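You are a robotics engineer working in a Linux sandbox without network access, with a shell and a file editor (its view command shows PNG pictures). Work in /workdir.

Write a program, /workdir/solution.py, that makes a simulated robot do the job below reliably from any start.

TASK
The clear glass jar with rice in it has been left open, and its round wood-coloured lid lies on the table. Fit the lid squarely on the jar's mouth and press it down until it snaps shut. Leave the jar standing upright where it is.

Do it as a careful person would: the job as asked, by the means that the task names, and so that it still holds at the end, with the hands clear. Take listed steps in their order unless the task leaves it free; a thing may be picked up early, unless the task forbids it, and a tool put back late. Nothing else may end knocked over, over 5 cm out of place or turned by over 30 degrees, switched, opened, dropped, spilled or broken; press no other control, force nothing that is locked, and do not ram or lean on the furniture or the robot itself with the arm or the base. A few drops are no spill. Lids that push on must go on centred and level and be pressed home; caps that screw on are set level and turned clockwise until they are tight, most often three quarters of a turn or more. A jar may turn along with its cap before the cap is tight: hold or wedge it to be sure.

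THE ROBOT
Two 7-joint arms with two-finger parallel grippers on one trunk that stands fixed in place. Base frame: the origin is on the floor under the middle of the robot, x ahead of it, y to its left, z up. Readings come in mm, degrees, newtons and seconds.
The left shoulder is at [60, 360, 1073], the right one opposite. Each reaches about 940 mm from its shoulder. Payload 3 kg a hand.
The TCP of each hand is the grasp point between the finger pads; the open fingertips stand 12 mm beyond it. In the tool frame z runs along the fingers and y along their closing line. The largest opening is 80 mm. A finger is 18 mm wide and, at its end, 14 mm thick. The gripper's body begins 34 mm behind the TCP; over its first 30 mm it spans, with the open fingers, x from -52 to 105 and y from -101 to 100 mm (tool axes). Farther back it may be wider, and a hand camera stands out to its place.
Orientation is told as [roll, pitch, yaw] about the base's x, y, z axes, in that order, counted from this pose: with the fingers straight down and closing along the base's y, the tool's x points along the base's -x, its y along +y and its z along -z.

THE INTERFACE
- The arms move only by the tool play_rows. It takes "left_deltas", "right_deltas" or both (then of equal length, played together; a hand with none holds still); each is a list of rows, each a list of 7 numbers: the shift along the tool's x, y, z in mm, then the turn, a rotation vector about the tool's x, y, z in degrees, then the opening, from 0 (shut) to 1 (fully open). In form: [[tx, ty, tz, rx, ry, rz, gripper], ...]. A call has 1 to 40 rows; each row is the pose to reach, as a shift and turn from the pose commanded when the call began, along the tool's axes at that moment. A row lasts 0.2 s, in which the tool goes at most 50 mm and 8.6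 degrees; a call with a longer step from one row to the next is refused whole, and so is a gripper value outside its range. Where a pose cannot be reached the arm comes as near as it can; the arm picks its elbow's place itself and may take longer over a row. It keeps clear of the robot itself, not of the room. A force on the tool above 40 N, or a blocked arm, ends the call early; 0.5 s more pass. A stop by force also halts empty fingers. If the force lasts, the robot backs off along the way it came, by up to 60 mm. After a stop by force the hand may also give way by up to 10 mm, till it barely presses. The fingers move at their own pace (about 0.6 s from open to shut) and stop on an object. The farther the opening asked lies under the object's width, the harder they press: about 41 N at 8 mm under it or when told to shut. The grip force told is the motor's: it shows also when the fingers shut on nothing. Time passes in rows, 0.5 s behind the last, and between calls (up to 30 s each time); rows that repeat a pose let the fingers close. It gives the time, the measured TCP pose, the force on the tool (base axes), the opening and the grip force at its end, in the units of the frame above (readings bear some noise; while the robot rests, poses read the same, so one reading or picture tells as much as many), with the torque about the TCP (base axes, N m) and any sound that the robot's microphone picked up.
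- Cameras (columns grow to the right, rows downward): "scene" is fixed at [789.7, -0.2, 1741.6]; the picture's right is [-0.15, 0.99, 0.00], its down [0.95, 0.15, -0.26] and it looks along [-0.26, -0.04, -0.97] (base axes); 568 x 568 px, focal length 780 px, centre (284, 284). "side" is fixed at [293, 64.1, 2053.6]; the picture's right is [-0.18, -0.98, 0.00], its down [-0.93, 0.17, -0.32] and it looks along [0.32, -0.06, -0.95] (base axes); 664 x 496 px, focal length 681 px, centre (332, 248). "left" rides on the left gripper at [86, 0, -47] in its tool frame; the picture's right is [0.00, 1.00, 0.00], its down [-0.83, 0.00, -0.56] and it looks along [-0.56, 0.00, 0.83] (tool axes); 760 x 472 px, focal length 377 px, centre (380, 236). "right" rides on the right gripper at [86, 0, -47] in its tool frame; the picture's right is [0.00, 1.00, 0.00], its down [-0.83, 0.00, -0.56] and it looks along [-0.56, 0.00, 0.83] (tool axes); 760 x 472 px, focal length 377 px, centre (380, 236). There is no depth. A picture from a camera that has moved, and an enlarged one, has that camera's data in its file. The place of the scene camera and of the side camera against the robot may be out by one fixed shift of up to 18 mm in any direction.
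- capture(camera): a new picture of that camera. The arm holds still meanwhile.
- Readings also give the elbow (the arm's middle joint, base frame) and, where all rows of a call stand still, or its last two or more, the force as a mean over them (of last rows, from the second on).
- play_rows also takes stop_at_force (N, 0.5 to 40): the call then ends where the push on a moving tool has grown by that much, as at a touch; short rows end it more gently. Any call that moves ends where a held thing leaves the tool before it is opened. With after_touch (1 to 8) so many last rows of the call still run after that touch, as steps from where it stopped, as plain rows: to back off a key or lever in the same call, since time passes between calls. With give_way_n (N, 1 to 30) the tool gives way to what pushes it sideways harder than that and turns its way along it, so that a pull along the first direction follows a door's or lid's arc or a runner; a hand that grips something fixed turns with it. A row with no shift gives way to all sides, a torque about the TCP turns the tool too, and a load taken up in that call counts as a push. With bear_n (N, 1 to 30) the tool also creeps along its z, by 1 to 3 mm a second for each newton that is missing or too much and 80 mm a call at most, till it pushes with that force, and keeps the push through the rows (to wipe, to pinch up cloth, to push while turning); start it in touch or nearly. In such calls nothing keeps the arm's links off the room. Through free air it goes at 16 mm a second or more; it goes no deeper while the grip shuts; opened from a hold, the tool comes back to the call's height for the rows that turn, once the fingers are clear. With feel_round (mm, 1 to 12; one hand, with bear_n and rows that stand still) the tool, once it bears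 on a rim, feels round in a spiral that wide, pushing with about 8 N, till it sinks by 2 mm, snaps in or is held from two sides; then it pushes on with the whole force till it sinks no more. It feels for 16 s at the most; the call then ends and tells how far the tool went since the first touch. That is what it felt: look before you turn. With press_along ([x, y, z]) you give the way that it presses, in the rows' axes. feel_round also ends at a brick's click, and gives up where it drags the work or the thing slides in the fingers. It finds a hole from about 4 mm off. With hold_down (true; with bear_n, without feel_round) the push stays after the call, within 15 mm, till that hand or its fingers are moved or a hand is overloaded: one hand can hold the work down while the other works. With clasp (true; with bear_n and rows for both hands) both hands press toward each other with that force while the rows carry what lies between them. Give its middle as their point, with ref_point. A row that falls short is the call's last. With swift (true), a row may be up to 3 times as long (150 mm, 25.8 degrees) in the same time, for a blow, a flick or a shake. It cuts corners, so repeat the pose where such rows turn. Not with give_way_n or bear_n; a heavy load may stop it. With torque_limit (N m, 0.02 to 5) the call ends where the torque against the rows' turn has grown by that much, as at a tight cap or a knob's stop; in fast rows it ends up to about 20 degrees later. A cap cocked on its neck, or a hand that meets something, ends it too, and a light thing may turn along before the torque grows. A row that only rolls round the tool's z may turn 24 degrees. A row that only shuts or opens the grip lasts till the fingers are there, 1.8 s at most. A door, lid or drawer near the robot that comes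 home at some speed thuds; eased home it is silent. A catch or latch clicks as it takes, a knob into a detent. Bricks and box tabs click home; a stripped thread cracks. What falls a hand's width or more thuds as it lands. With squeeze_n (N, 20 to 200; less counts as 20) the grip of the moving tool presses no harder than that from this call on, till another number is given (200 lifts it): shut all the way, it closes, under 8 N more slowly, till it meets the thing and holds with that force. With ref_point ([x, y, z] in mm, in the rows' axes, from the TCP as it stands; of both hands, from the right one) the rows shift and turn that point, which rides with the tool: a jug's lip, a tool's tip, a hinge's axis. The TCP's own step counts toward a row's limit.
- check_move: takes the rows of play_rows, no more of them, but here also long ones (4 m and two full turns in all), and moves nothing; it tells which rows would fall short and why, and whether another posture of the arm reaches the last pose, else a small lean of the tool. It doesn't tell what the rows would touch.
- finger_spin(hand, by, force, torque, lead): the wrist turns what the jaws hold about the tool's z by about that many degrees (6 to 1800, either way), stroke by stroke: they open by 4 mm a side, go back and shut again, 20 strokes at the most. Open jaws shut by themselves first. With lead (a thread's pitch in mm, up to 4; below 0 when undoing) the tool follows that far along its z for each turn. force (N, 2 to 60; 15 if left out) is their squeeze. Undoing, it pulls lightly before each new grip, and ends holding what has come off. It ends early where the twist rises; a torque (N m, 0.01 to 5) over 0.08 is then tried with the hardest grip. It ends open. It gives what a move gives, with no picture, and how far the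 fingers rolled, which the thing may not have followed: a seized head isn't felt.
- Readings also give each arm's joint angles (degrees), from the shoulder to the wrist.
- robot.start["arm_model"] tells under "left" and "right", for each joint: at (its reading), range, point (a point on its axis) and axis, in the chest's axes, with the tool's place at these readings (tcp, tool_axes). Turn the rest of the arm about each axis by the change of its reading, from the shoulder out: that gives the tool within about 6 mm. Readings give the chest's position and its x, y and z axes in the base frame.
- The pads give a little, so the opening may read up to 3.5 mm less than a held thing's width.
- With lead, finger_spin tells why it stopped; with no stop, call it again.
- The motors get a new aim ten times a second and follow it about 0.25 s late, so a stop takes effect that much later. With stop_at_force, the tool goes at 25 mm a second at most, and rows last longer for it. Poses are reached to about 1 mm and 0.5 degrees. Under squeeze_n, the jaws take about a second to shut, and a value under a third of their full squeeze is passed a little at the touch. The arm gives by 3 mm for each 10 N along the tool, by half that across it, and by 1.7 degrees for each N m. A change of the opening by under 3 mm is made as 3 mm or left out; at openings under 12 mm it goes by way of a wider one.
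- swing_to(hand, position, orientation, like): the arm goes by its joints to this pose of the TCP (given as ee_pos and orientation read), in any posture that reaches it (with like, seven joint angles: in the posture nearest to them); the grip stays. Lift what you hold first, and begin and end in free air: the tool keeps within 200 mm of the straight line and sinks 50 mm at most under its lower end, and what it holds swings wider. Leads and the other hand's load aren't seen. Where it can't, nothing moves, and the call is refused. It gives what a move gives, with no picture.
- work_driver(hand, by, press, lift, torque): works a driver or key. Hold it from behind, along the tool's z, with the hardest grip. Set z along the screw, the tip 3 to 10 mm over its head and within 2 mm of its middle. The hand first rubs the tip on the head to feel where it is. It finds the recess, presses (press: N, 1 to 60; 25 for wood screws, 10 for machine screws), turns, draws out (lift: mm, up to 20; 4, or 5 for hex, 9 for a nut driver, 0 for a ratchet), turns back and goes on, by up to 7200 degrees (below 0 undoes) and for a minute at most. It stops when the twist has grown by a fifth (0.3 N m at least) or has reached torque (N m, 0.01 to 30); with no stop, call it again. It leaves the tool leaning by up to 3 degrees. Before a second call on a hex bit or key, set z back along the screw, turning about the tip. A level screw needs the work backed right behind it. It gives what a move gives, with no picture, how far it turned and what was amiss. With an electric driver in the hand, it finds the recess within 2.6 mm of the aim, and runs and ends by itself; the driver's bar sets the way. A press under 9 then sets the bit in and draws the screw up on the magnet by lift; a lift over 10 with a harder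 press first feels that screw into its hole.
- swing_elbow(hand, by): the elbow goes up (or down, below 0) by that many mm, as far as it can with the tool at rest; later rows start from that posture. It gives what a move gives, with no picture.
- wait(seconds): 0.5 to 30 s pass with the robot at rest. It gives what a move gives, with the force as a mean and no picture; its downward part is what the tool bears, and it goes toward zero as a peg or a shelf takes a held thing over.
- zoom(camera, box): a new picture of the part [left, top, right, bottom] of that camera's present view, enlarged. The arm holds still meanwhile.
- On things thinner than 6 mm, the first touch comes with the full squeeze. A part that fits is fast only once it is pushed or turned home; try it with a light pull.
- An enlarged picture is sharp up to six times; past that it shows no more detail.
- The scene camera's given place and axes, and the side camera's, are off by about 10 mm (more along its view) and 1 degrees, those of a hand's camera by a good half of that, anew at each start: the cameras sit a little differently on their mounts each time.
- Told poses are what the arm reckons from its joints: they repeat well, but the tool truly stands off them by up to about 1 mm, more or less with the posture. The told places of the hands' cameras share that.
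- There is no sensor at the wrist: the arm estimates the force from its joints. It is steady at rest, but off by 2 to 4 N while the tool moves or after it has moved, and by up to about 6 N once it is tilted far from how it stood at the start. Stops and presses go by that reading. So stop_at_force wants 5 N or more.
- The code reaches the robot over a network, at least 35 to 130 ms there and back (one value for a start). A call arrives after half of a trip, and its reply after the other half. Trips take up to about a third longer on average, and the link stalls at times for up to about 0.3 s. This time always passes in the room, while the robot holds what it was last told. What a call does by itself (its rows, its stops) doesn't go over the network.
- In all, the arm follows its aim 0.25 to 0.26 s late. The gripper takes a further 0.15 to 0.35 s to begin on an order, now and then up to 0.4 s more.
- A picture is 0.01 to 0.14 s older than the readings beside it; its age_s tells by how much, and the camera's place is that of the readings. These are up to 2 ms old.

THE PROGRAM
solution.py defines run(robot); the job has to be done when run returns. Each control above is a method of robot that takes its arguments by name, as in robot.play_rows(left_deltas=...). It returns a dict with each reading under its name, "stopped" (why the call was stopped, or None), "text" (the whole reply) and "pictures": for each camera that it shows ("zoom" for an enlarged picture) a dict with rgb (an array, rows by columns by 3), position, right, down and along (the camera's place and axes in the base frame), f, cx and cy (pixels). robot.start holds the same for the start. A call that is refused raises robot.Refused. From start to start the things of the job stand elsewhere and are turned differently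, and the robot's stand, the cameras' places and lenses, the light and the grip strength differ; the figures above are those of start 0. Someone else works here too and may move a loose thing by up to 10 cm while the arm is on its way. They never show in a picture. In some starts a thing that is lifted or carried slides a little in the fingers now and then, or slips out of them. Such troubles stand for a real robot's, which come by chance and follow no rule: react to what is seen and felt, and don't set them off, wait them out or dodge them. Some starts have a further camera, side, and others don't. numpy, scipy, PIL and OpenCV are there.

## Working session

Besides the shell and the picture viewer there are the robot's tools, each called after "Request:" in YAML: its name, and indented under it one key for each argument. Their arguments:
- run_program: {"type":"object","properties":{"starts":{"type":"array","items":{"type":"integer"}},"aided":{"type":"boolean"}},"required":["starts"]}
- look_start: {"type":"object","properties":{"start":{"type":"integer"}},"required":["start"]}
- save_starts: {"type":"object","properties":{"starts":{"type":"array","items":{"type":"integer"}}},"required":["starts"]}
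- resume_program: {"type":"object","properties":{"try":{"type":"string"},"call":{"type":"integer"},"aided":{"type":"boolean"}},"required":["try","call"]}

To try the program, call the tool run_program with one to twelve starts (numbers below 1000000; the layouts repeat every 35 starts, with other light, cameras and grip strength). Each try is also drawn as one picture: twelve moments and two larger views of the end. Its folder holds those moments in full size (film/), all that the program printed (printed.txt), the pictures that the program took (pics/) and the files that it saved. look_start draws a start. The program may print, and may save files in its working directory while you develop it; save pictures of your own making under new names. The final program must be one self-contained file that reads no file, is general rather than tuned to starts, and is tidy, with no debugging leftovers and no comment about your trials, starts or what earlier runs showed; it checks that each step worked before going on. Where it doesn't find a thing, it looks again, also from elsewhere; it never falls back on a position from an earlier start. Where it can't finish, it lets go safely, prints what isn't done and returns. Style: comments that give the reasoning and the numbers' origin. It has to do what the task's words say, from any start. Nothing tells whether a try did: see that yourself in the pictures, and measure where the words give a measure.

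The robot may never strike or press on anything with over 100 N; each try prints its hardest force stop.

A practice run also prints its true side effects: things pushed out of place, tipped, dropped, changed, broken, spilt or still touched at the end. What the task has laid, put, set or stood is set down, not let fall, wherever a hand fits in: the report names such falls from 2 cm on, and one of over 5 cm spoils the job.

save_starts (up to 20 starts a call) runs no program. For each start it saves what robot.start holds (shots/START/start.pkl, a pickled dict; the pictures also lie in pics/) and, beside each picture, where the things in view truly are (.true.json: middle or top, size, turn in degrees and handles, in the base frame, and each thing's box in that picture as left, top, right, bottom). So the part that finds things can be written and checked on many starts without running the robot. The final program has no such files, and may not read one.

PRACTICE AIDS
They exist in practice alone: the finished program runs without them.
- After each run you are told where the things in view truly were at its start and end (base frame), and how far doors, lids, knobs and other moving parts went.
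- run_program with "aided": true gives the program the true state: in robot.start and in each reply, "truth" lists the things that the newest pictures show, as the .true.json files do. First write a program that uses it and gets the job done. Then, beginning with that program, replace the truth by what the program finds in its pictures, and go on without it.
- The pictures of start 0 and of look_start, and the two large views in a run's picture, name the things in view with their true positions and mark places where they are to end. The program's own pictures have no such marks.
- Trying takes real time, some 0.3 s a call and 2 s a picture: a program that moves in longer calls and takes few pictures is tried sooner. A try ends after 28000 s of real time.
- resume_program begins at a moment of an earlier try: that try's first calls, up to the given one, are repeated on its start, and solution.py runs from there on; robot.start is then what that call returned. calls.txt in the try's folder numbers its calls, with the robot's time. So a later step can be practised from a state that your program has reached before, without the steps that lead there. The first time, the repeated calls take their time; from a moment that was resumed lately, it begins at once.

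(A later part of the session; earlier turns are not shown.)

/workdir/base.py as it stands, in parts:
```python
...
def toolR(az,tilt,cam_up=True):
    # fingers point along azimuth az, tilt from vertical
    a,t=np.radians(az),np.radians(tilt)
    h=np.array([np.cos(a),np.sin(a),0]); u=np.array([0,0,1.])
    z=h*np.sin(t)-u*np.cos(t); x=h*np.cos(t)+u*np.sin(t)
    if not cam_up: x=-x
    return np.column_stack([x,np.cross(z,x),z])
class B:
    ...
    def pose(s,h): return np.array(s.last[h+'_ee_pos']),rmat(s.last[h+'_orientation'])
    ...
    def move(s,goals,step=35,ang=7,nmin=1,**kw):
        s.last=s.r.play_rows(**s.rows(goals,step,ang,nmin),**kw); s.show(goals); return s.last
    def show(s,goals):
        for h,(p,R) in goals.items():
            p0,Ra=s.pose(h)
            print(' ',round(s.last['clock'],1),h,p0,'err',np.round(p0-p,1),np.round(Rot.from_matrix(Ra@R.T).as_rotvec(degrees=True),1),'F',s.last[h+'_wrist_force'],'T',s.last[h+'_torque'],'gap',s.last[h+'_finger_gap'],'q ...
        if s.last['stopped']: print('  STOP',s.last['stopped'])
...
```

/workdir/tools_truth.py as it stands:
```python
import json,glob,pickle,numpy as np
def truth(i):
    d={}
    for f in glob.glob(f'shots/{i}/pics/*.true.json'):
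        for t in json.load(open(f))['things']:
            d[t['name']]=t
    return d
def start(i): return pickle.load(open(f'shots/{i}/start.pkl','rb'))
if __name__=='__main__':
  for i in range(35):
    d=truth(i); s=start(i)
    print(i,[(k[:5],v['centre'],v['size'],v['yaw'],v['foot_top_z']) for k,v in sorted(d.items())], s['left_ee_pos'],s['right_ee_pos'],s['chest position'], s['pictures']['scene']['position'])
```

Request:
run_program:
  starts: [1]
  aided: true

```text
start 1: the program ran to its end; ended at 15 s after 15 calls; force stops 0; side effects: none; picture: runs/003_start1/film.png
truly, at the start (base frame, mm): glass storage jar middle [617.0, 156.0, 882.0], turned 94.0 degrees; lid middle [700.0, -170.0, 813.0], turned -90.0 degrees
truly, at the end (base frame, mm): glass storage jar middle [617.0, 156.0, 882.0], turned 94.0 degrees; lid middle [700.0, -170.0, 813.0], turned -90.0 degrees
8, 1131.7]
left_orientation: [0.0, 0.0, -0.1]
left_wrist_force: [0.5, -0.5, 0.6]
left_torque: [0.17, 0.09, 0.08]
left_finger_gap: 79.9
left_grip_force: 0.2
left_joint angles: [10.2, -12.2, 6.1, 123.2, 1.3, 69.0, 15.6]
left_elbow: [71.0, 348.9, 1398.9]
right_ee_pos: [620.1, -170.2, 899.8]
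right_orientation: [0.0, -24.8, 0.3]
right_wrist_force: [0.5, -1.0, -0.4]
right_torque: [0.31, -0.08, 0.06]
right_finger_gap: 79.9
right_grip_force: 0.1
right_joint angles: [13.2, 17.2, 2.1, 131.2, -42.3, 10.1, 55.2]
right_elbow: [227.2, -318.1, 1350.9]
right joints allow a turn about the tool's z of: [140.0, -280.0]
chest position: [-0.0, -0.1, 1073.1]
chest axes: [[1.0, 0.0, 0.0002], [0.0, 1.0, 0.0], [-0.0002, 0.0, 1.0]] ['stopped', 'text', 'clock', 'left_ee_pos', 'left_orientation', 'left_wrist_force', 'left_torque', 'left_finger_gap', 'left_grip_force', 'left_joint angles', 'left_elbow', 'right_ee_pos', 'right_orientation', 'right_wrist_force', 'right_torque', 'right_finger_gap', 'right_grip_force', 'right_joint angles', 'right_elbow', "right joints allow a turn about the tool's z of", 'chest position', 'chest axes', 'truth', 'pictures'] []
  3.4 right [ 609.9 -169.1  845.7] err [-0.1  0.9  0.7] [-0.  -0.4 -0.2] F [1.1, 0.0, -0.7] T [0.25, 0.22, 0.07] gap 79.9 q [ 23.  24. -10. 130. -56.   3.  71.]
taken ['stopped', 'text', 'taken', 'truth', 'pictures']
  4.9 right [ 491.  -170.8  845.2] err [ 1.  -0.8  0.2] [-0.2 -0.1 -0.3] F [1.0, 0.8, -1.1] T [0.11, 0.06, -0.03] gap 79.9 q [ 46.  15. -30. 143. -90.   0. 108.]
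  8.0 right [ 490.5 -170.2  850.4] err [ 0.5 -0.2  0.4] [ 0.4  0.4 -0. ] F [0.0, -0.8, -2.1] T [0.26, -0.16, 0.07] gap 79.9 q [ -61.   55.   77.  154. -141.   65.  119.]
4.72 times; it has an f, cx and cy of its own {'position': array([ 397.4, -169.8,  816.4]), 'right': array([4.0e-04, 1.0e+00, 6.8e-03]), 'down': array([ 0.1086, -0.0068,  0.994 ]), 'along': array([ 9.940e-01,  3.000e-04, -1.086e-01]), 'f': 1778.6, 'cx': 380.0, 'cy': 61.4, 'age_s': 0.023, 'rgb': (472, 760, 3)}
  9.7 right [ 488.6 -169.8  999.5] err [-1.4  0.2 -0.5] [-0.4 -0.1  0.2] F [-0.6, -0.4, -2.6] T [0.43, -0.14, 0.15] gap 79.9 q [ -78.   63.  106.  158. -119.   70.   98.]
  12.5 right [ 530.   -48.6 1029.7] err [ 0.   1.4 -0.3] [0.3 0.2 0.3] F [1.3, 1.0, -1.1] T [0.23, -0.29, 0.16] gap 79.9 q [-62.  69.  85. 137. -83.  16.   5.]
  14.4 right [ 528.8  -30.4 1200.4] err [-1.2 -0.4  0.4] [ 0.  -0.3 -0.1] F [0.2, 1.1, -2.4] T [0.47, -0.19, 0.09] gap 79.9 q [-57.  80. 110. 124. -49.  48. -26.]
```

```bash
cd /workdir; ls -R runs/003_start1; cat runs/003_start1/calls.txt | cut -c1-200; head -c 1500 runs/003_start1/printed.txt
cat > mont.py <<'E'
import sys
from PIL import Image
out,cols,W=sys.argv[1],int(sys.argv[2]),int(sys.argv[3]); fs=sys.argv[4:]
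ims=[Image.open(f).convert('RGB') for f in fs]
ims=[i.resize((W,int(i.height*W/i.width))) for i in ims]
H=max(i.height for i in ims); rows=-(-len(ims)//cols)
M=Image.new('RGB',(W*cols,H*rows))
for k,i in enumerate(ims): M.paste(i,(k%cols*W,k//cols*H))
M.save(out)
E
python3 mont.py pics/a.png 2 760 $(ls runs/003_start1/pics/*.png | grep -v 000_)
```

```text
runs/003_start1:
calls.txt
film
film.png
pics
printed.txt
solution.py

runs/003_start1/film:
00_0s.png
01_0s.png
02_8s.png
03_8s.png
04_8s.png
05_8s.png
06_14s.png
07_14s.png
08_14s.png
09_14s.png
10_15s.png
11_15s.png

runs/003_start1/pics:
000_left.json
000_left.png
000_right.json
000_right.png
000_scene.json
000_scene.png
000_side.json
000_side.png
003_right.json
003_right.png
007_right.json
007_right.png
008_zoom.json
008_zoom.png
011_right.json
011_right.png
012_zoom.json
012_zoom.png
015_right.json
015_right.png
016_zoom.json
016_zoom.png
017_zoom.json
017_zoom.png
1 2.4 s play_rows
2 3.4 s play_rows
3 3.5 s capture
4 4.9 s play_rows
5 8.0 s play_rows
6 8.0 s capture
7 8.1 s zoom
8 9.7 s play_rows
9 12.5 s play_rows
10 12.6 s capture
11 12.7 s zoom
12 14.4 s play_rows
13 14.5 s capture
14 14.6 s zoom
15 14.7 s zoom
[{'name': 'glass storage jar', 'centre': [617.0, 156.0, 882.0], 'size': [100.0, 100.0, 164.0], 'yaw': 94.0, 'tilt': 0, 'foot_top_z': [800.0, 964.0]}, {'name': 'lid', 'centre': [700.0, -170.0, 813.0], 'size': [100.0, 100.0, 25.0], 'yaw': -90.0, 'tilt': 0, 'foot_top_z': [800.0, 825.0]}]
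  2.4 right [ 620.1 -170.2  899.8] err [ 0.1 -0.2 -0.2] [-0.   0.2  0.3] F [0.5, -1.0, -0.4] T [0.31, -0.08, 0.06] gap 79.9 q [ 13.  17.   2. 131. -42.  10.  55.]
clock: 2.4
left_ee_pos: [529.1, 218.8, 1131.7]
left_orientation: [0.0, 0.0, -0.1]
left_wrist_force: [0.5, -0.5, 0.6]
left_torque: [0.17, 0.09, 0.08]
left_finger_gap: 79.9
left_grip_force: 0.2
left_joint angles: [10.2, -12.2, 6.1, 123.2, 1.3, 69.0, 15.6]
left_elbow: [71.0, 348.9, 1398.9]
right_ee_pos: [620.1, -170.2, 899.8]
right_orientation: [0.0, -24.8, 0.3]
right_wrist_force: [0.5, -1.0, -0.4]
right_torque: [0.31, -0.08, 0.06]
right_finger_gap: 79.9
right_grip_force: 0.1
right_joint angles: [13.2, 17.2, 2.1, 131.2, -42.3, 10.1, 55.2]
right_elbow: [227.2, -318.1, 1350.9]
right joints allow a turn about the tool's z of: [140.0, -280.0]
chest position: [-0.0, -0.1, 1073.1]
chest axes: [[1.0, 0.0, 0.0002], [0.0, 1.0, 0.0], [-0.0002, 0.0, 1.0]] ['stopped', 'text', 'clock', 'left_ee_pos', 'left_orientation', 'left_wrist_force', 'left_torque', 'left_finger_gap', 'left_grip_force', 'left_joint angles', 'left_elbow', 'right_ee_pos', 'right_orientation', 'right_wrist_force', 'right_torque', 'right_finger_gap', 'right_grip_force', 'right_joint 
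```

View /workdir/pics/a.png

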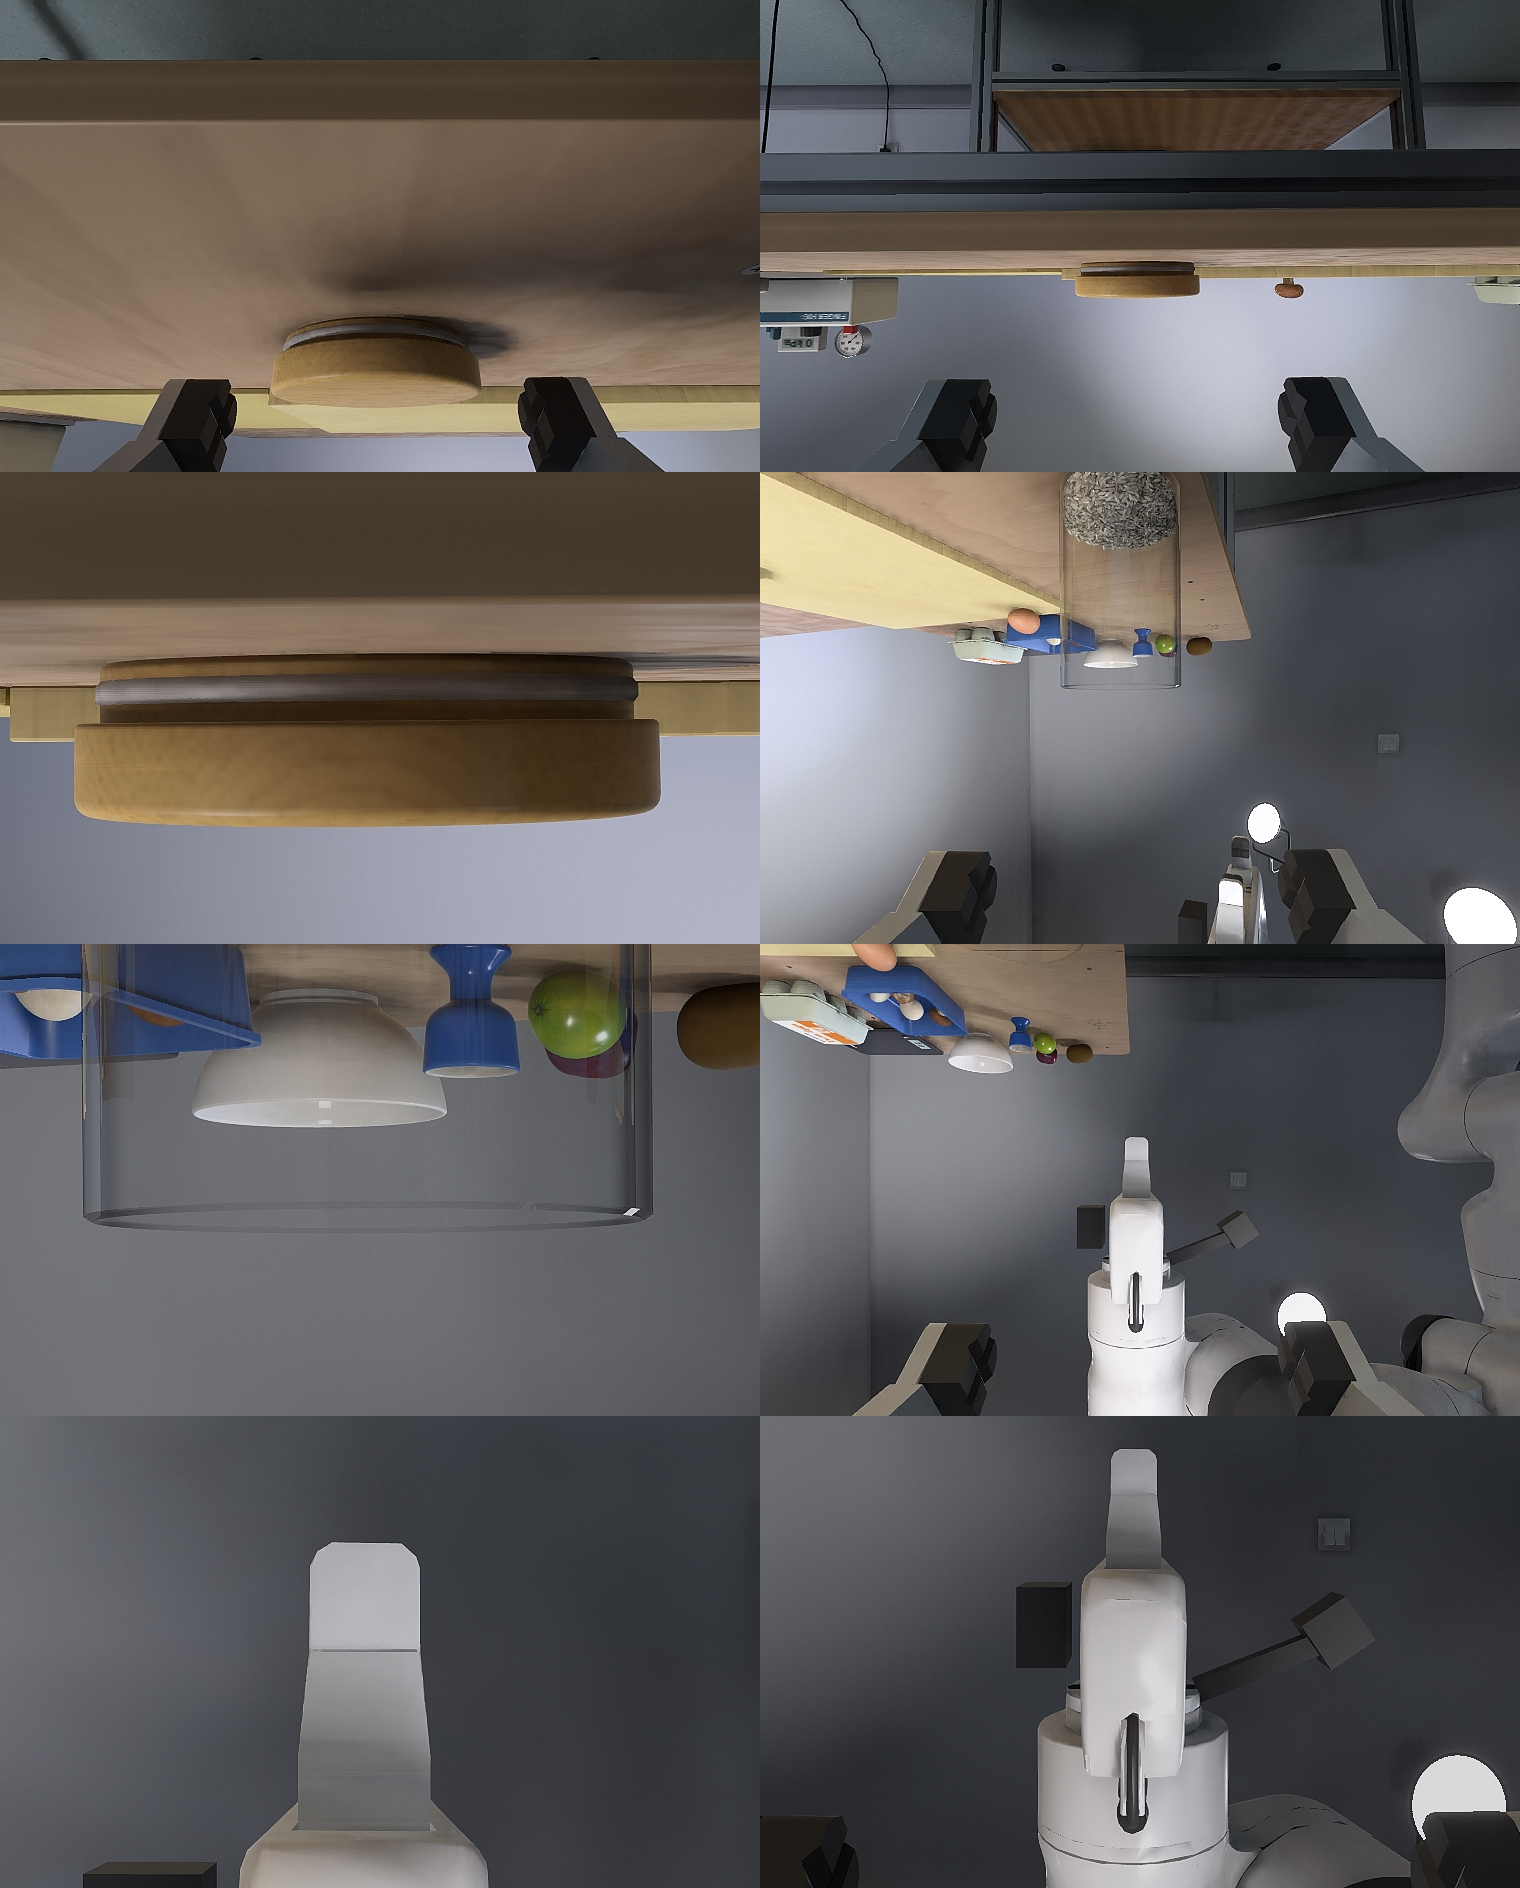

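View /workdir/runs/003_start1/film.png

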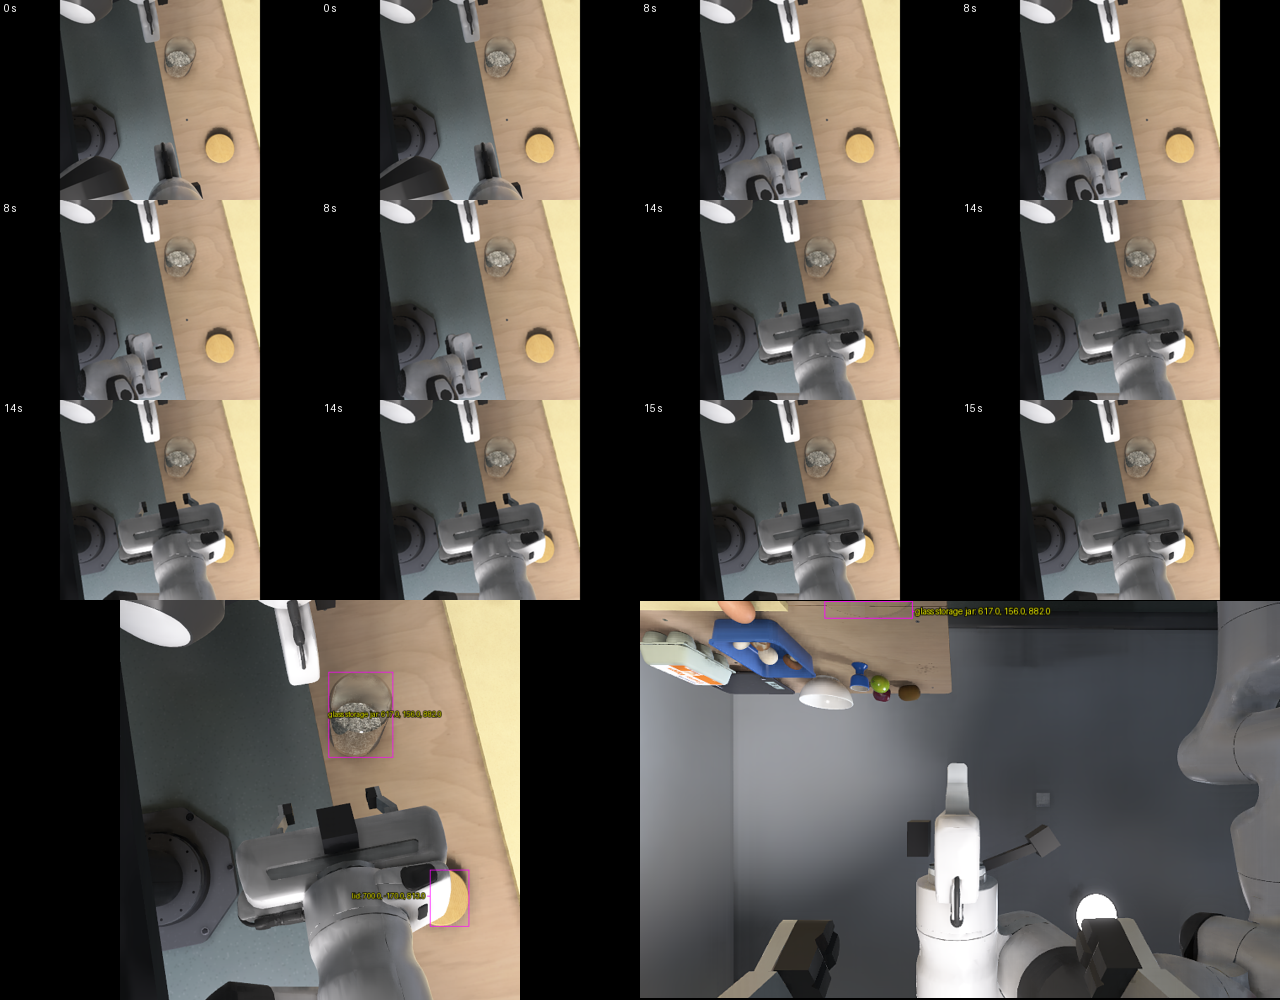

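```bash
cd /workdir; cat >> base.py <<'E'
SH={'left':np.array([60,360,1073.]),'right':np.array([60,-360,1073.])}
def wrist_dist(h,p,R):
    z=R[:,2]; v=p-207*z-SH[h]; a=v@z
    return np.hypot(a,np.linalg.norm(v-a*z)-88)
def clasp_pose(c,psi,tilt,rad,sep=160,up=False):
    # c: contact plane centre; rad: distance of the contact edge from the centre
    out={}
    for h,s in(('left',-1),('right',1)):
        az=psi+s*sep/2; R=toolR(az,tilt,up); hd=np.array([np.cos(np.radians(az)),np.sin(np.radians(az)),0])
        out[h]=(np.array(c)-rad*hd-R@np.array([8. if up else -8.,0,10.]),R)
    return out
def best_psi(c,tilt,sep=160):
    f=lambda psi:max(wrist_dist(h,*v) for h,v in clasp_pose(c,psi,tilt,36,sep).items())
    ps=np.arange(-50,51,2.); v=np.array([f(p) for p in ps]); k=np.argmin(np.maximum(v,660)+0.05*abs(ps-np.degrees(np.arctan2(c[1],c[0]))*0)); return ps[k],v[k]
E
cat > t1.py <<'E'
from base import *
from tools_truth import *
for i in range(35):
    d=truth(i); j=d['glass storage jar']['centre']; l=d.get('lid',{'centre':[750,-170,813]})['centre']
    print(i,l[:2],[np.round(best_psi([*l[:2],818],t,s)) for t,s in((30,180),(30,160))],j[:2],[np.round(best_psi([*j[:2],1000],t,s)) for t,s in((30,180),(30,160),(45,160),(60,150))])
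E
python3 t1.py | sed 's/array//g'
cat base.py > solution.py; cat >> solution.py <<'E'
def run(robot):
    b=B(robot)
    lid=np.array([700,-170,818.]); jar=np.array([617,156,964.])
    psi,v=best_psi(lid,30); print(psi,v)
    b.g={'left':70/80,'right':70/80}
    Z=np.array([0,0,1.])
    b.move(clasp_pose(lid+220*Z,psi,30,70))
    b.move(clasp_pose(lid+40*Z,psi,30,50))
    b.move(clasp_pose(lid,psi,30,50),step=8)
    robot.capture(camera='right');robot.capture(camera='left');robot.capture(camera='scene')
    for rad in (42,39,37,36,35,34,33,32):
        b.move(clasp_pose(lid,psi,30,rad),step=3); print(rad,b.last['truth'][-1])
        if abs(b.last['left_wrist_force'][1])>12: break
    robot.capture(camera='right');robot.capture(camera='left');robot.capture(camera='scene')
    g={h:(b.pose(h)[0]+15*Z,b.pose(h)[1]) for h in SH}
    b.move(g,step=5); print(b.last['truth'][-1])
    print(robot.wait(seconds=5)['truth'][-1])
    robot.capture(camera='right');robot.capture(camera='left');robot.capture(camera='side')
E
```

```text
0 [750, -170] [([ 24., 669.]), ([ 24., 659.])] [724.0, 122.0] [([ -2., 658.]), ([  0., 641.]), ([  0., 615.]), ([  0., 586.])]
1 [700.0, -170.0] [([  4., 657.]), ([  0., 647.])] [617.0, 156.0] [([  0., 588.]), ([  0., 569.]), ([  0., 540.]), ([  0., 512.])]
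2 [800.0, -120.0] [([ 14., 701.]), ([ 18., 682.])] [731.0, 198.0] [([-26., 664.]), ([-18., 660.]), ([  0., 658.]), ([  0., 630.])]
3 [750.0, -120.0] [([ 14., 658.]), ([  4., 658.])] [650.0, 51.0] [([  0., 566.]), ([  0., 544.]), ([  0., 518.]), ([  0., 489.])]
4 [800.0, -120.0] [([ 14., 701.]), ([ 18., 682.])] [841.0, 161.0] [([-16., 751.]), ([-20., 730.]), ([-14., 711.]), ([-12., 686.])]
5 [700.0, -70.0] [([  0., 618.]), ([  0., 598.])] [604.0, 103.0] [([  0., 549.]), ([  0., 529.]), ([  0., 501.]), ([  0., 472.])]
6 [700.0, -120.0] [([  0., 640.]), ([  0., 621.])] [689.0, 140.0] [([  0., 640.]), ([  0., 620.]), ([  0., 592.]), ([  0., 564.])]
7 [700.0, -170.0] [([  4., 657.]), ([  0., 647.])] [708.0, 62.0] [([  0., 623.]), ([  0., 601.]), ([  0., 576.]), ([  0., 547.])]
8 [800.0, -120.0] [([ 14., 701.]), ([ 18., 682.])] [705.0, 51.0] [([  0., 616.]), ([  0., 594.]), ([  0., 569.]), ([  0., 540.])]
9 [750.0, -170.0] [([ 24., 669.]), ([ 24., 659.])] [687.0, 0.0] [([  0., 582.]), ([  0., 559.]), ([  0., 535.]), ([  0., 506.])]
10 [750, -170] [([ 24., 669.]), ([ 24., 659.])] [795.0, 19.0] [([ -2., 684.]), ([ -2., 661.]), ([  0., 644.]), ([  0., 615.])]
11 [700.0, -70.0] [([  0., 618.]), ([  0., 598.])] [651.0, 180.0] [([  0., 629.]), ([  0., 610.]), ([  0., 581.]), ([  0., 553.])]
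12 [800.0, -170.0] [([ 22., 714.]), ([ 26., 699.])] [769.0, 10.0] [([ -2., 662.]), ([  0., 639.]), ([  0., 617.]), ([  0., 587.])]
13 [700.0, -170.0] [([  4., 657.]), ([  0., 647.])] [625.0, 58.0] [([  0., 547.]), ([  0., 525.]), ([  0., 498.]), ([  0., 469.])]
14 [700.0, -170.0] [([  4., 657.]), ([  0., 647.])] [705.0, 161.0] [([ -2., 660.]), ([  0., 644.]), ([  0., 617.]), ([  0., 588.])]
15 [750.0, -70.0] [([  2., 659.]), ([  0., 643.])] [766.0, 146.0] [([-16., 678.]), ([-20., 658.]), ([ -2., 659.]), ([  0., 635.])]
16 [750.0, -170.0] [([ 24., 669.]), ([ 24., 659.])] [801.0, 33.0] [([ -4., 692.]), ([ -4., 667.]), ([  0., 654.]), ([  0., 625.])]
17 [750.0, -70.0] [([  2., 659.]), ([  0., 643.])] [782.0, 149.0] [([-16., 694.]), ([-20., 673.]), ([-10., 658.]), ([  0., 650.])]
18 [700.0, -120.0] [([  0., 640.]), ([  0., 621.])] [654.0, 173.0] [([  0., 628.]), ([  0., 608.]), ([  0., 580.]), ([  0., 552.])]
19 [750.0, -120.0] [([ 14., 658.]), ([  4., 658.])] [797.0, 100.0] [([-10., 697.]), ([-12., 675.]), ([ -6., 658.]), ([  0., 643.])]
20 [700.0, -170.0] [([  4., 657.]), ([  0., 647.])] [735.0, -13.0] [([  0., 631.]), ([  0., 608.]), ([  0., 585.]), ([  0., 556.])]
21 [800.0, -120.0] [([ 14., 701.]), ([ 18., 682.])] [734.0, 213.0] [([-28., 672.]), ([-34., 661.]), ([ -6., 657.]), ([  0., 641.])]
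22 [750.0, -120.0] [([ 14., 658.]), ([  4., 658.])] [647.0, 111.0] [([  0., 590.]), ([  0., 569.]), ([  0., 542.]), ([  0., 513.])]
23 [750.0, -70.0] [([  2., 659.]), ([  0., 643.])] [694.0, 214.0] [([-14., 658.]), ([ -4., 658.]), ([  0., 636.]), ([  0., 608.])]
24 [750.0, -120.0] [([ 14., 658.]), ([  4., 658.])] [758.0, 50.0] [([ -2., 660.]), ([  0., 642.]), ([  0., 618.]), ([  0., 589.])]
25 [700.0, -170.0] [([  4., 657.]), ([  0., 647.])] [648.0, 72.0] [([  0., 573.]), ([  0., 552.]), ([  0., 525.]), ([  0., 496.])]
26 [750.0, -120.0] [([ 14., 658.]), ([  4., 658.])] [784.0, 59.0] [([ -6., 678.]), ([ -6., 657.]), ([  0., 646.]), ([  0., 617.])]
27 [700.0, -70.0] [([  0., 618.]), ([  0., 598.])] [689.0, 164.0] [([  0., 652.]), ([  0., 632.]), ([  0., 604.]), ([  0., 576.])]
28 [700.0, -120.0] [([  0., 640.]), ([  0., 621.])] [713.0, 41.0] [([  0., 620.]), ([  0., 597.]), ([  0., 573.]), ([  0., 544.])]
29 [700.0, -120.0] [([  0., 640.]), ([  0., 621.])] [728.0, 149.0] [([-10., 658.]), ([  0., 658.]), ([  0., 631.]), ([  0., 602.])]
30 [750.0, -120.0] [([ 14., 658.]), ([  4., 658.])] [663.0, 96.0] [([  0., 597.]), ([  0., 576.]), ([  0., 549.]), ([  0., 520.])]
31 [750, -170] [([ 24., 669.]), ([ 24., 659.])] [722.0, 222.0] [([-30., 665.]), ([-28., 660.]), ([ -2., 659.]), ([  0., 636.])]
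32 [750.0, -170.0] [([ 24., 669.]), ([ 24., 659.])] [806.0, 30.0] [([ -4., 697.]), ([ -4., 672.]), ([  0., 658.]), ([  0., 629.])]
33 [750.0, -170.0] [([ 24., 669.]), ([ 24., 659.])] [795.0, 128.0] [([-14., 699.]), ([-16., 679.]), ([-10., 659.]), ([  0., 653.])]
34 [700.0, -120.0] [([  0., 640.]), ([  0., 621.])] [738.0, 37.0] [([  0., 642.]), ([  0., 619.]), ([  0., 595.]), ([  0., 566.])]
```

Request:
run_program:
  starts: [1]
  aided: true

```text
start 1: the program ran to its end; ended at 22 s after 22 calls; force stops 0; side effects: jar/cap is still touched; picture: runs/004_start1/film.png
truly, at the start (base frame, mm): glass storage jar middle [617.0, 156.0, 882.0], turned 94.0 degrees; lid middle [700.0, -170.0, 813.0], turned -90.0 degrees
truly, at the end (base frame, mm): glass storage jar middle [617.0, 156.0, 882.0], turned 94.0 degrees; lid middle [702.0, -170.0, 827.0], turned -88.0 degrees; small foam sheet middle [1059.0, -404.0, 802.0], turned -90.0 degrees; large foam sheet middle [1049.0, 97.0, 807.0], turned -90.0 degrees; brown mushroom middle [1075.0, 103.0, 833.0], turned -90.0 degrees
692.  -123.   822.9] err [0.1 0.8 0.2] [0.1 0.  0. ] F [-0.8, 2.2, 1.6] T [-0.06, 0.1, 0.12] gap 70.2 q [ 20.  57.  20.  78.  14.  27. -62.]
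  11.6 right [ 692.2 -216.9  822.1] err [ 0.3 -0.7 -0.6] [-0.3  0.1 -0. ] F [0.2, -2.7, -1.3] T [0.21, -0.35, -0.03] gap 70.2 q [   6.   36.    4.  108.   48.   36. -111.]
35 {'name': 'brown mushroom', 'centre': [1075.0, 103.0, 833.0], 'size': [49.0, 48.0, 38.0], 'yaw': -90.0, 'tilt': 0, 'foot_top_z': [814.0, 852.0]}
  12.4 left [ 692.7 -123.8  823. ] err [0.7 1.  0.3] [ 0.1  0.1 -0. ] F [-1.5, 4.0, 2.2] T [0.02, 0.16, 0.1] gap 70.5 q [ 20.  57.  20.  78.  13.  28. -62.]
  12.4 right [ 692.3 -216.8  822.8] err [ 0.3 -1.6  0.1] [ 0.1 -0.1 -0.3] F [2.0, -4.5, -1.3] T [0.02, -0.24, -0.06] gap 70.7 q [   6.   36.    4.  108.   49.   36. -112.]
34 {'name': 'brown mushroom', 'centre': [1075.0, 103.0, 833.0], 'size': [49.0, 48.0, 38.0], 'yaw': -90.0, 'tilt': 0, 'foot_top_z': [814.0, 852.0]}
  13.2 left [ 692.4 -123.7  822.8] err [0.2 2.1 0.1] [-0.4 -0.2  0.6] F [-1.7, 8.5, 2.1] T [0.08, 0.13, 0.12] gap 70.7 q [ 20.  57.  20.  79.  14.  26. -62.]
  13.2 right [ 692.8 -216.2  823.1] err [ 0.6 -2.   0.4] [-0.1 -0.2 -0.3] F [2.0, -8.3, -0.8] T [0.08, -0.26, -0.14] gap 71.0 q [   6.   36.    4.  108.   49.   36. -112.]
33 {'name': 'brown mushroom', 'centre': [1075.0, 103.0, 833.0], 'size': [49.0, 48.0, 38.0], 'yaw': -90.0, 'tilt': 0, 'foot_top_z': [814.0, 852.0]}
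  14.2 left [ 693.4 -124.4  822.8] err [1.  2.3 0.1] [0.3 0.1 0.2] F [-1.3, 11.7, 2.0] T [0.1, 0.24, 0.22] gap 71.3 q [ 21.  57.  20.  78.  13.  28. -62.]
  14.2 right [ 693.1 -216.2  822.1] err [ 0.7 -2.9 -0.6] [ 0.1 -0.  -0.5] F [2.3, -12.6, -0.8] T [0.03, -0.1, -0.26] gap 71.3 q [   6.   36.    4.  108.   49.   36. -111.]
32 {'name': 'brown mushroom', 'centre': [1075.0, 103.0, 833.0], 'size': [49.0, 48.0, 38.0], 'yaw': -90.0, 'tilt': 0, 'foot_top_z': [814.0, 852.0]}
  15.6 left [ 693.2 -124.5  836.2] err [-0.2 -0.1 -1.6] [0.1 0.  0.1] F [-1.7, 12.9, 0.2] T [0.19, 0.13, 0.21] gap 71.6 q [ 21.  56.  20.  78.  13.  29. -61.]
  15.6 right [ 692.8 -216.   837.3] err [-0.3  0.2  0.2] [0. 0. 0.] F [1.7, -12.2, -1.9] T [0.19, -0.2, -0.51] gap 71.6 q [   6.   34.    3.  108.   48.   37. -110.]
{'name': 'brown mushroom', 'centre': [1075.0, 103.0, 833.0], 'size': [49.0, 48.0, 38.0], 'yaw': -90.0, 'tilt': 0, 'foot_top_z': [814.0, 852.0]}
{'name': 'brown mushroom', 'centre': [1075.0, 103.0, 833.0], 'size': [49.0, 48.0, 38.0], 'yaw': -90.0, 'tilt': 0, 'foot_top_z': [814.0, 852.0]}
```

```bash
cd /workdir; grep -v mushroom runs/004_start1/printed.txt | head -18; python3 mont.py pics/a.png 2 760 $(ls runs/004_start1/pics/*.png | grep -v 000_ | tail -4)
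```

```text
0.0 646.8156050966713
  3.4 left [ 686.6  -89.  1042.7] err [0.8 0.3 0. ] [-0.1 -0.   0.2] F [-0.6, -0.1, 0.8] T [0.28, -0.02, 0.17] gap 69.9 q [ 16.  33.  20.  85.  16.  44. -58.]
  3.4 right [ 685.8 -250.7 1042.9] err [ 0.  -0.   0.2] [ 0.1  0.1 -0. ] F [0.4, 0.9, -1.2] T [0.26, 0.04, 0.06] gap 69.9 q [  5.  14.  -2. 108.  36.  56. -97.]
  5.3 left [ 688.2 -108.4  862.3] err [-1.   0.6 -0.4] [ 0.1  0.1 -0. ] F [-1.6, -0.5, 1.0] T [0.04, -0.13, 0.2] gap 69.9 q [ 18.  51.  21.  84.  15.  28. -63.]
  5.3 right [ 690.  -232.   862.4] err [ 0.8 -1.  -0.3] [-0.2  0.   0.1] F [-0.6, 0.7, -0.4] T [0.19, -0.25, -0.02] gap 69.9 q [   4.   31.    3.  110.   45.   39. -109.]
  6.9 left [ 689.8 -109.1  822.8] err [ 0.6 -0.1  0.1] [-0.   0.1 -0.1] F [0.8, -0.6, 0.4] T [0.11, 0.15, 0.11] gap 69.9 q [ 19.  56.  21.  82.  14.  26. -64.]
  6.9 right [ 688.9 -230.2  822.6] err [-0.3  0.8 -0.1] [-0.2  0.   0.1] F [-1.0, -0.2, -0.2] T [0.26, -0.22, 0.14] gap 69.9 q [   4.   35.    5.  109.   47.   36. -112.]
  8.5 left [ 691.  -117.5  822.6] err [ 0.4 -0.6 -0.1] [ 0.1  0.1 -0. ] F [0.4, -0.6, 1.2] T [0.09, 0.16, 0.01] gap 69.9 q [ 20.  56.  20.  80.  14.  27. -63.]
  8.5 right [ 690.4 -222.9  822.6] err [-0.2  0.2 -0.1] [ 0.2 -0.   0.1] F [-0.9, -0.7, -0.9] T [0.19, -0.31, 0.19] gap 69.9 q [   4.   36.    5.  109.   48.   36. -112.]
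  9.3 left [ 690.  -119.6  822.5] err [-1.2  0.2 -0.2] [-0.  -0.4 -0. ] F [1.6, -0.6, 0.4] T [0.07, 0.26, 0.03] gap 69.9 q [ 20.  56.  20.  80.  14.  26. -63.]
  9.3 right [ 691.1 -220.7  823.1] err [-0.1 -0.5  0.4] [ 0.3 -0.1  0.1] F [-0.8, -0.5, -0.4] T [0.23, -0.18, 0.09] gap 69.9 q [   4.   36.    5.  108.   48.   36. -112.]
  10.1 left [ 691.6 -122.   822.7] err [ 0.1 -0.2  0. ] [ 0.1  0.1 -0. ] F [-0.6, -0.6, 1.7] T [0.06, 0.05, 0.14] gap 69.9 q [ 20.  57.  20.  79.  14.  27. -62.]
  10.1 right [ 692.  -218.6  822.8] err [ 0.5 -0.4  0.1] [-0.3  0.1 -0.4] F [-1.3, -0.3, -0.7] T [0.39, -0.21, -0.04] gap 69.9 q [   4.   36.    5.  108.   47.   35. -111.]
  10.8 left [ 691.9 -122.8  822.6] err [ 0.2 -0.  -0.1] [ 0.1  0.1 -0.1] F [-1.8, 1.5, 1.9] T [-0.06, 0.11, 0.08] gap 70.2 q [ 20.  57.  20.  78.  14.  28. -62.]
  10.8 right [ 691.6 -217.1  823. ] err [-0.1  0.1  0.3] [ 0.2 -0.1  0. ] F [0.5, -2.3, -1.3] T [0.34, -0.19, -0.05] gap 70.5 q [   6.   36.    4.  108.   49.   36. -112.]
  11.6 left [ 692.  -123.   822.9] err [0.1 0.8 0.2] [0.1 0.  0. ] F [-0.8, 2.2, 1.6] T [-0.06, 0.1, 0.12] gap 70.2 q [ 20.  57.  20.  78.  14.  27. -62.]
  11.6 right [ 692.2 -216.9  822.1] err [ 0.3 -0.7 -0.6] [-0.3  0.1 -0. ] F [0.2, -2.7, -1.3] T [0.21, -0.35, -0.03] gap 70.2 q [   6.   36.    4.  108.   48.   36. -111.]
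  12.4 left [ 692.7 -123.8  823. ] err [0.7 1.  0.3] [ 0.1  0.1 -0. ] F [-1.5, 4.0, 2.2] T [0.02, 0.16, 0.1] gap 70.5 q [ 20.  57.  20.  78.  13.  28. -62.]
```

View /workdir/pics/a.png

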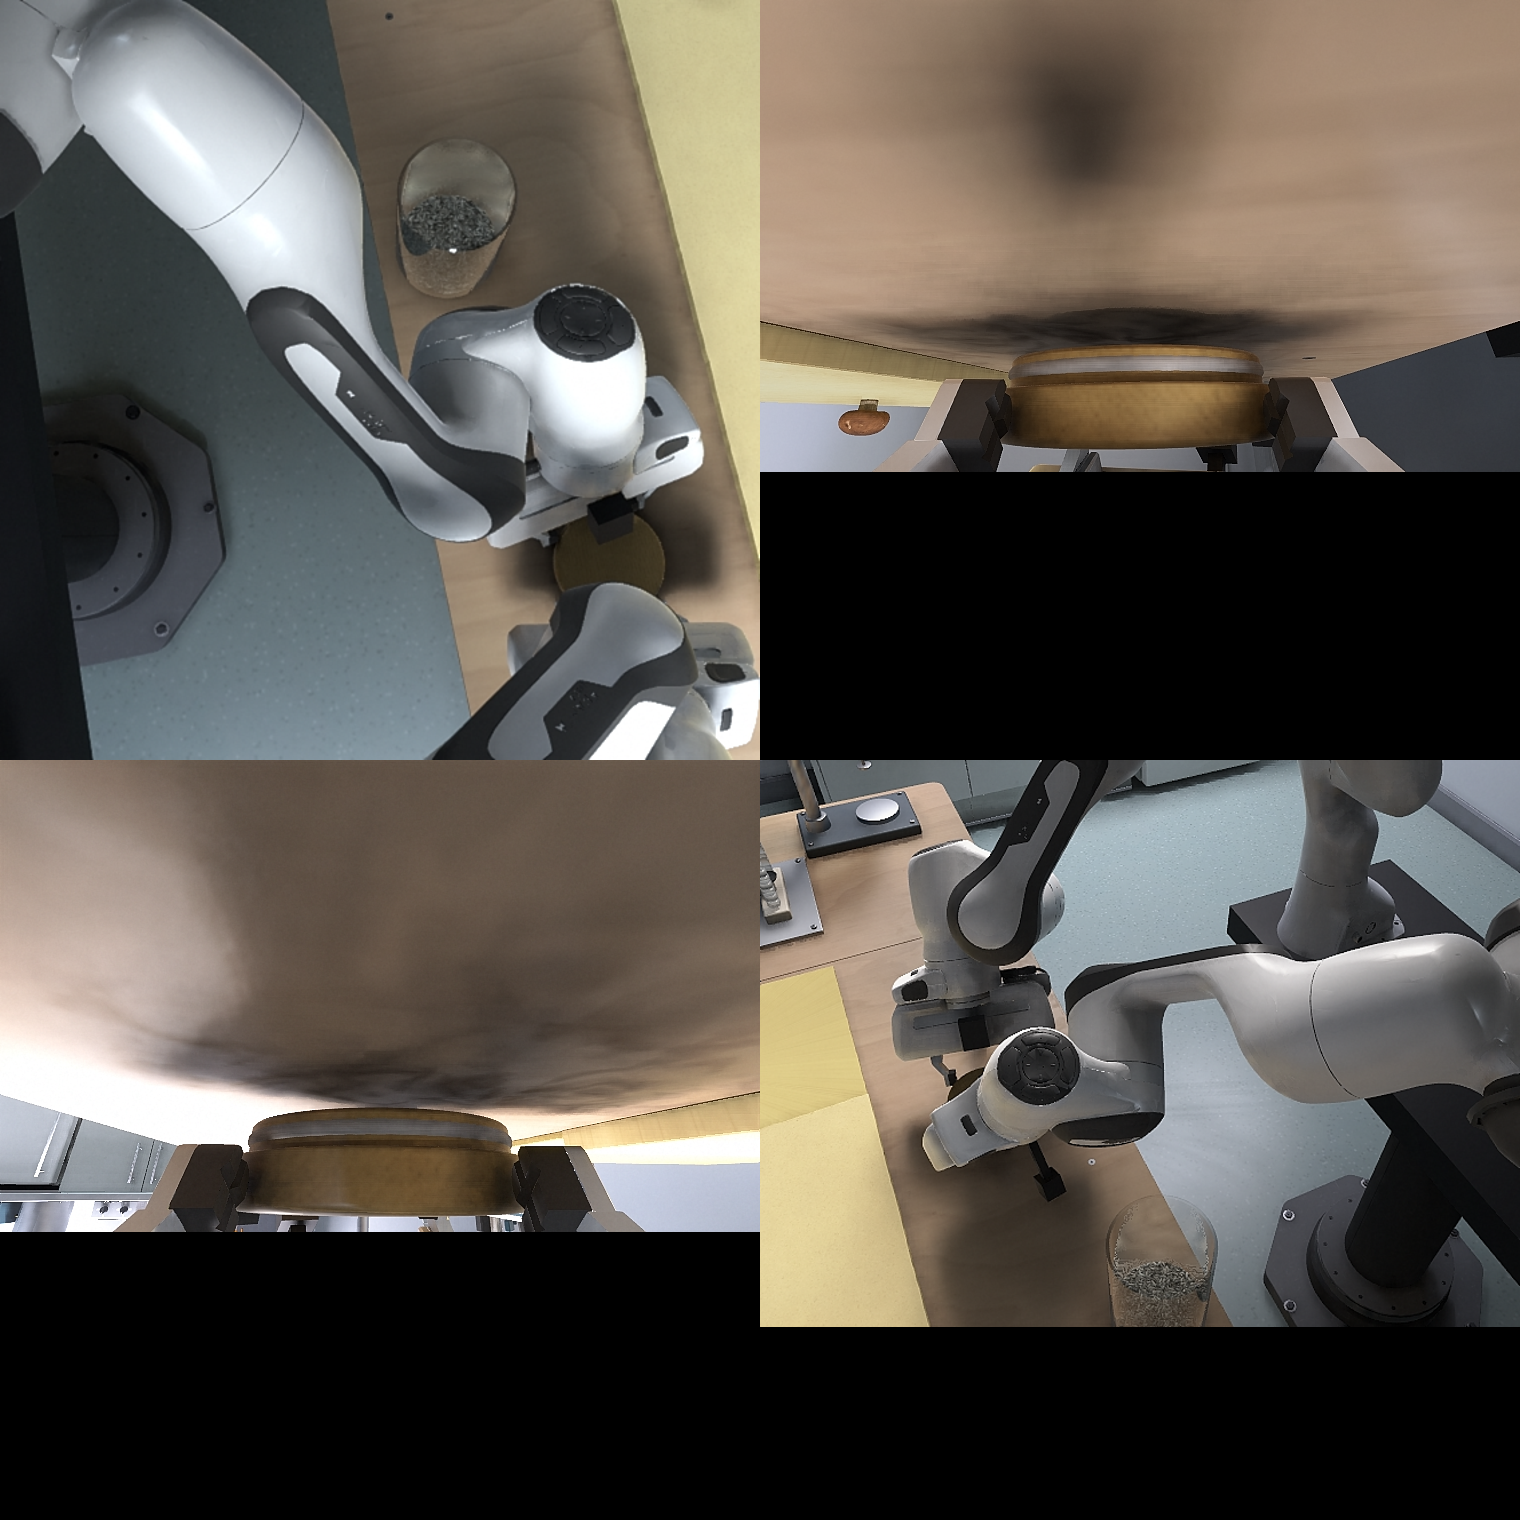

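```bash
cd /workdir; cat >> base.py <<'E'
Z=np.array([0,0,1.])
def tr(r): return [(t['name'][:5],t['centre'],t['tilt'],t['foot_top_z']) for t in r.get('truth',[]) if t['name'] in('lid','glass storage jar')]
def rel(b,moves,n=1,**kw):
    rows={}
    for h,d in moves.items():
        t=b.pose(h)[1].T@np.array(d,float)
        rows[h+'_deltas']=[[*map(float,t*k/n),0,0,0,b.g[h]] for k in range(1,n+1)]
    g={h:(b.pose(h)[0]+moves[h],b.pose(h)[1]) for h in moves}
    b.last=b.r.play_rows(**rows,**kw); b.show(g); print('   ',tr(b.last),extra(b.last))
def extra(r): return {k:v for k,v in r.items() if not k.startswith(('left_','right_','chest','left j','right j')) and k not in('text','truth','pictures','clock','stopped')}
E
cat base.py > solution.py; cat >> solution.py <<'E'
def run(robot):
    b=B(robot)
    lid=np.array([700,-170,818.]); jar=np.array([617,156,964.])
    psi=0
    b.g={'left':70/80,'right':70/80}
    b.move(clasp_pose(lid+220*Z,psi,30,70))
    b.move(clasp_pose(lid+40*Z,psi,30,50))
    b.move(clasp_pose(lid,psi,30,42),step=8)
    robot.capture(camera='scene')
    print('squeeze')
    for k in (5,2,2,2):
        rel(b,{'left':[0,-k,0],'right':[0,k,0]},2)
    print('lift')
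    rel(b,{h:180*Z for h in SH},12)
    rel(b,{h:(jar-lid)*[1,1,0]+[-2,0,0] for h in SH},20)
    robot.capture(camera='right');robot.capture(camera='left');robot.capture(camera='scene')
    for k in (12,3,3,3,3):
        rel(b,{h:-k*Z for h in SH},3)
    robot.capture(camera='right');robot.capture(camera='left')
    print('release')
    rel(b,{'left':[0,25,0],'right':[0,-25,0]},8)
    robot.capture(camera='right');robot.capture(camera='left')
    rel(b,{'left':[0,80,0],'right':[0,-80,0]},8)
    b.g['left']=0
    rel(b,{'left':[0,0,80]},4)
    b.move({'left':(jar+50*Z,toolR(-45,0,False))})
    rel(b,{'left':-40*Z},10,stop_at_force=6)
    robot.capture(camera='right')
    for k in range(6):
        rel(b,{'left':-2*Z},2)
        if b.last['left_wrist_force'][2]>30: break
    robot.capture(camera='right')
    rel(b,{'left':60*Z},4)
    robot.capture(camera='right')
E
```

```text
(no output)
```

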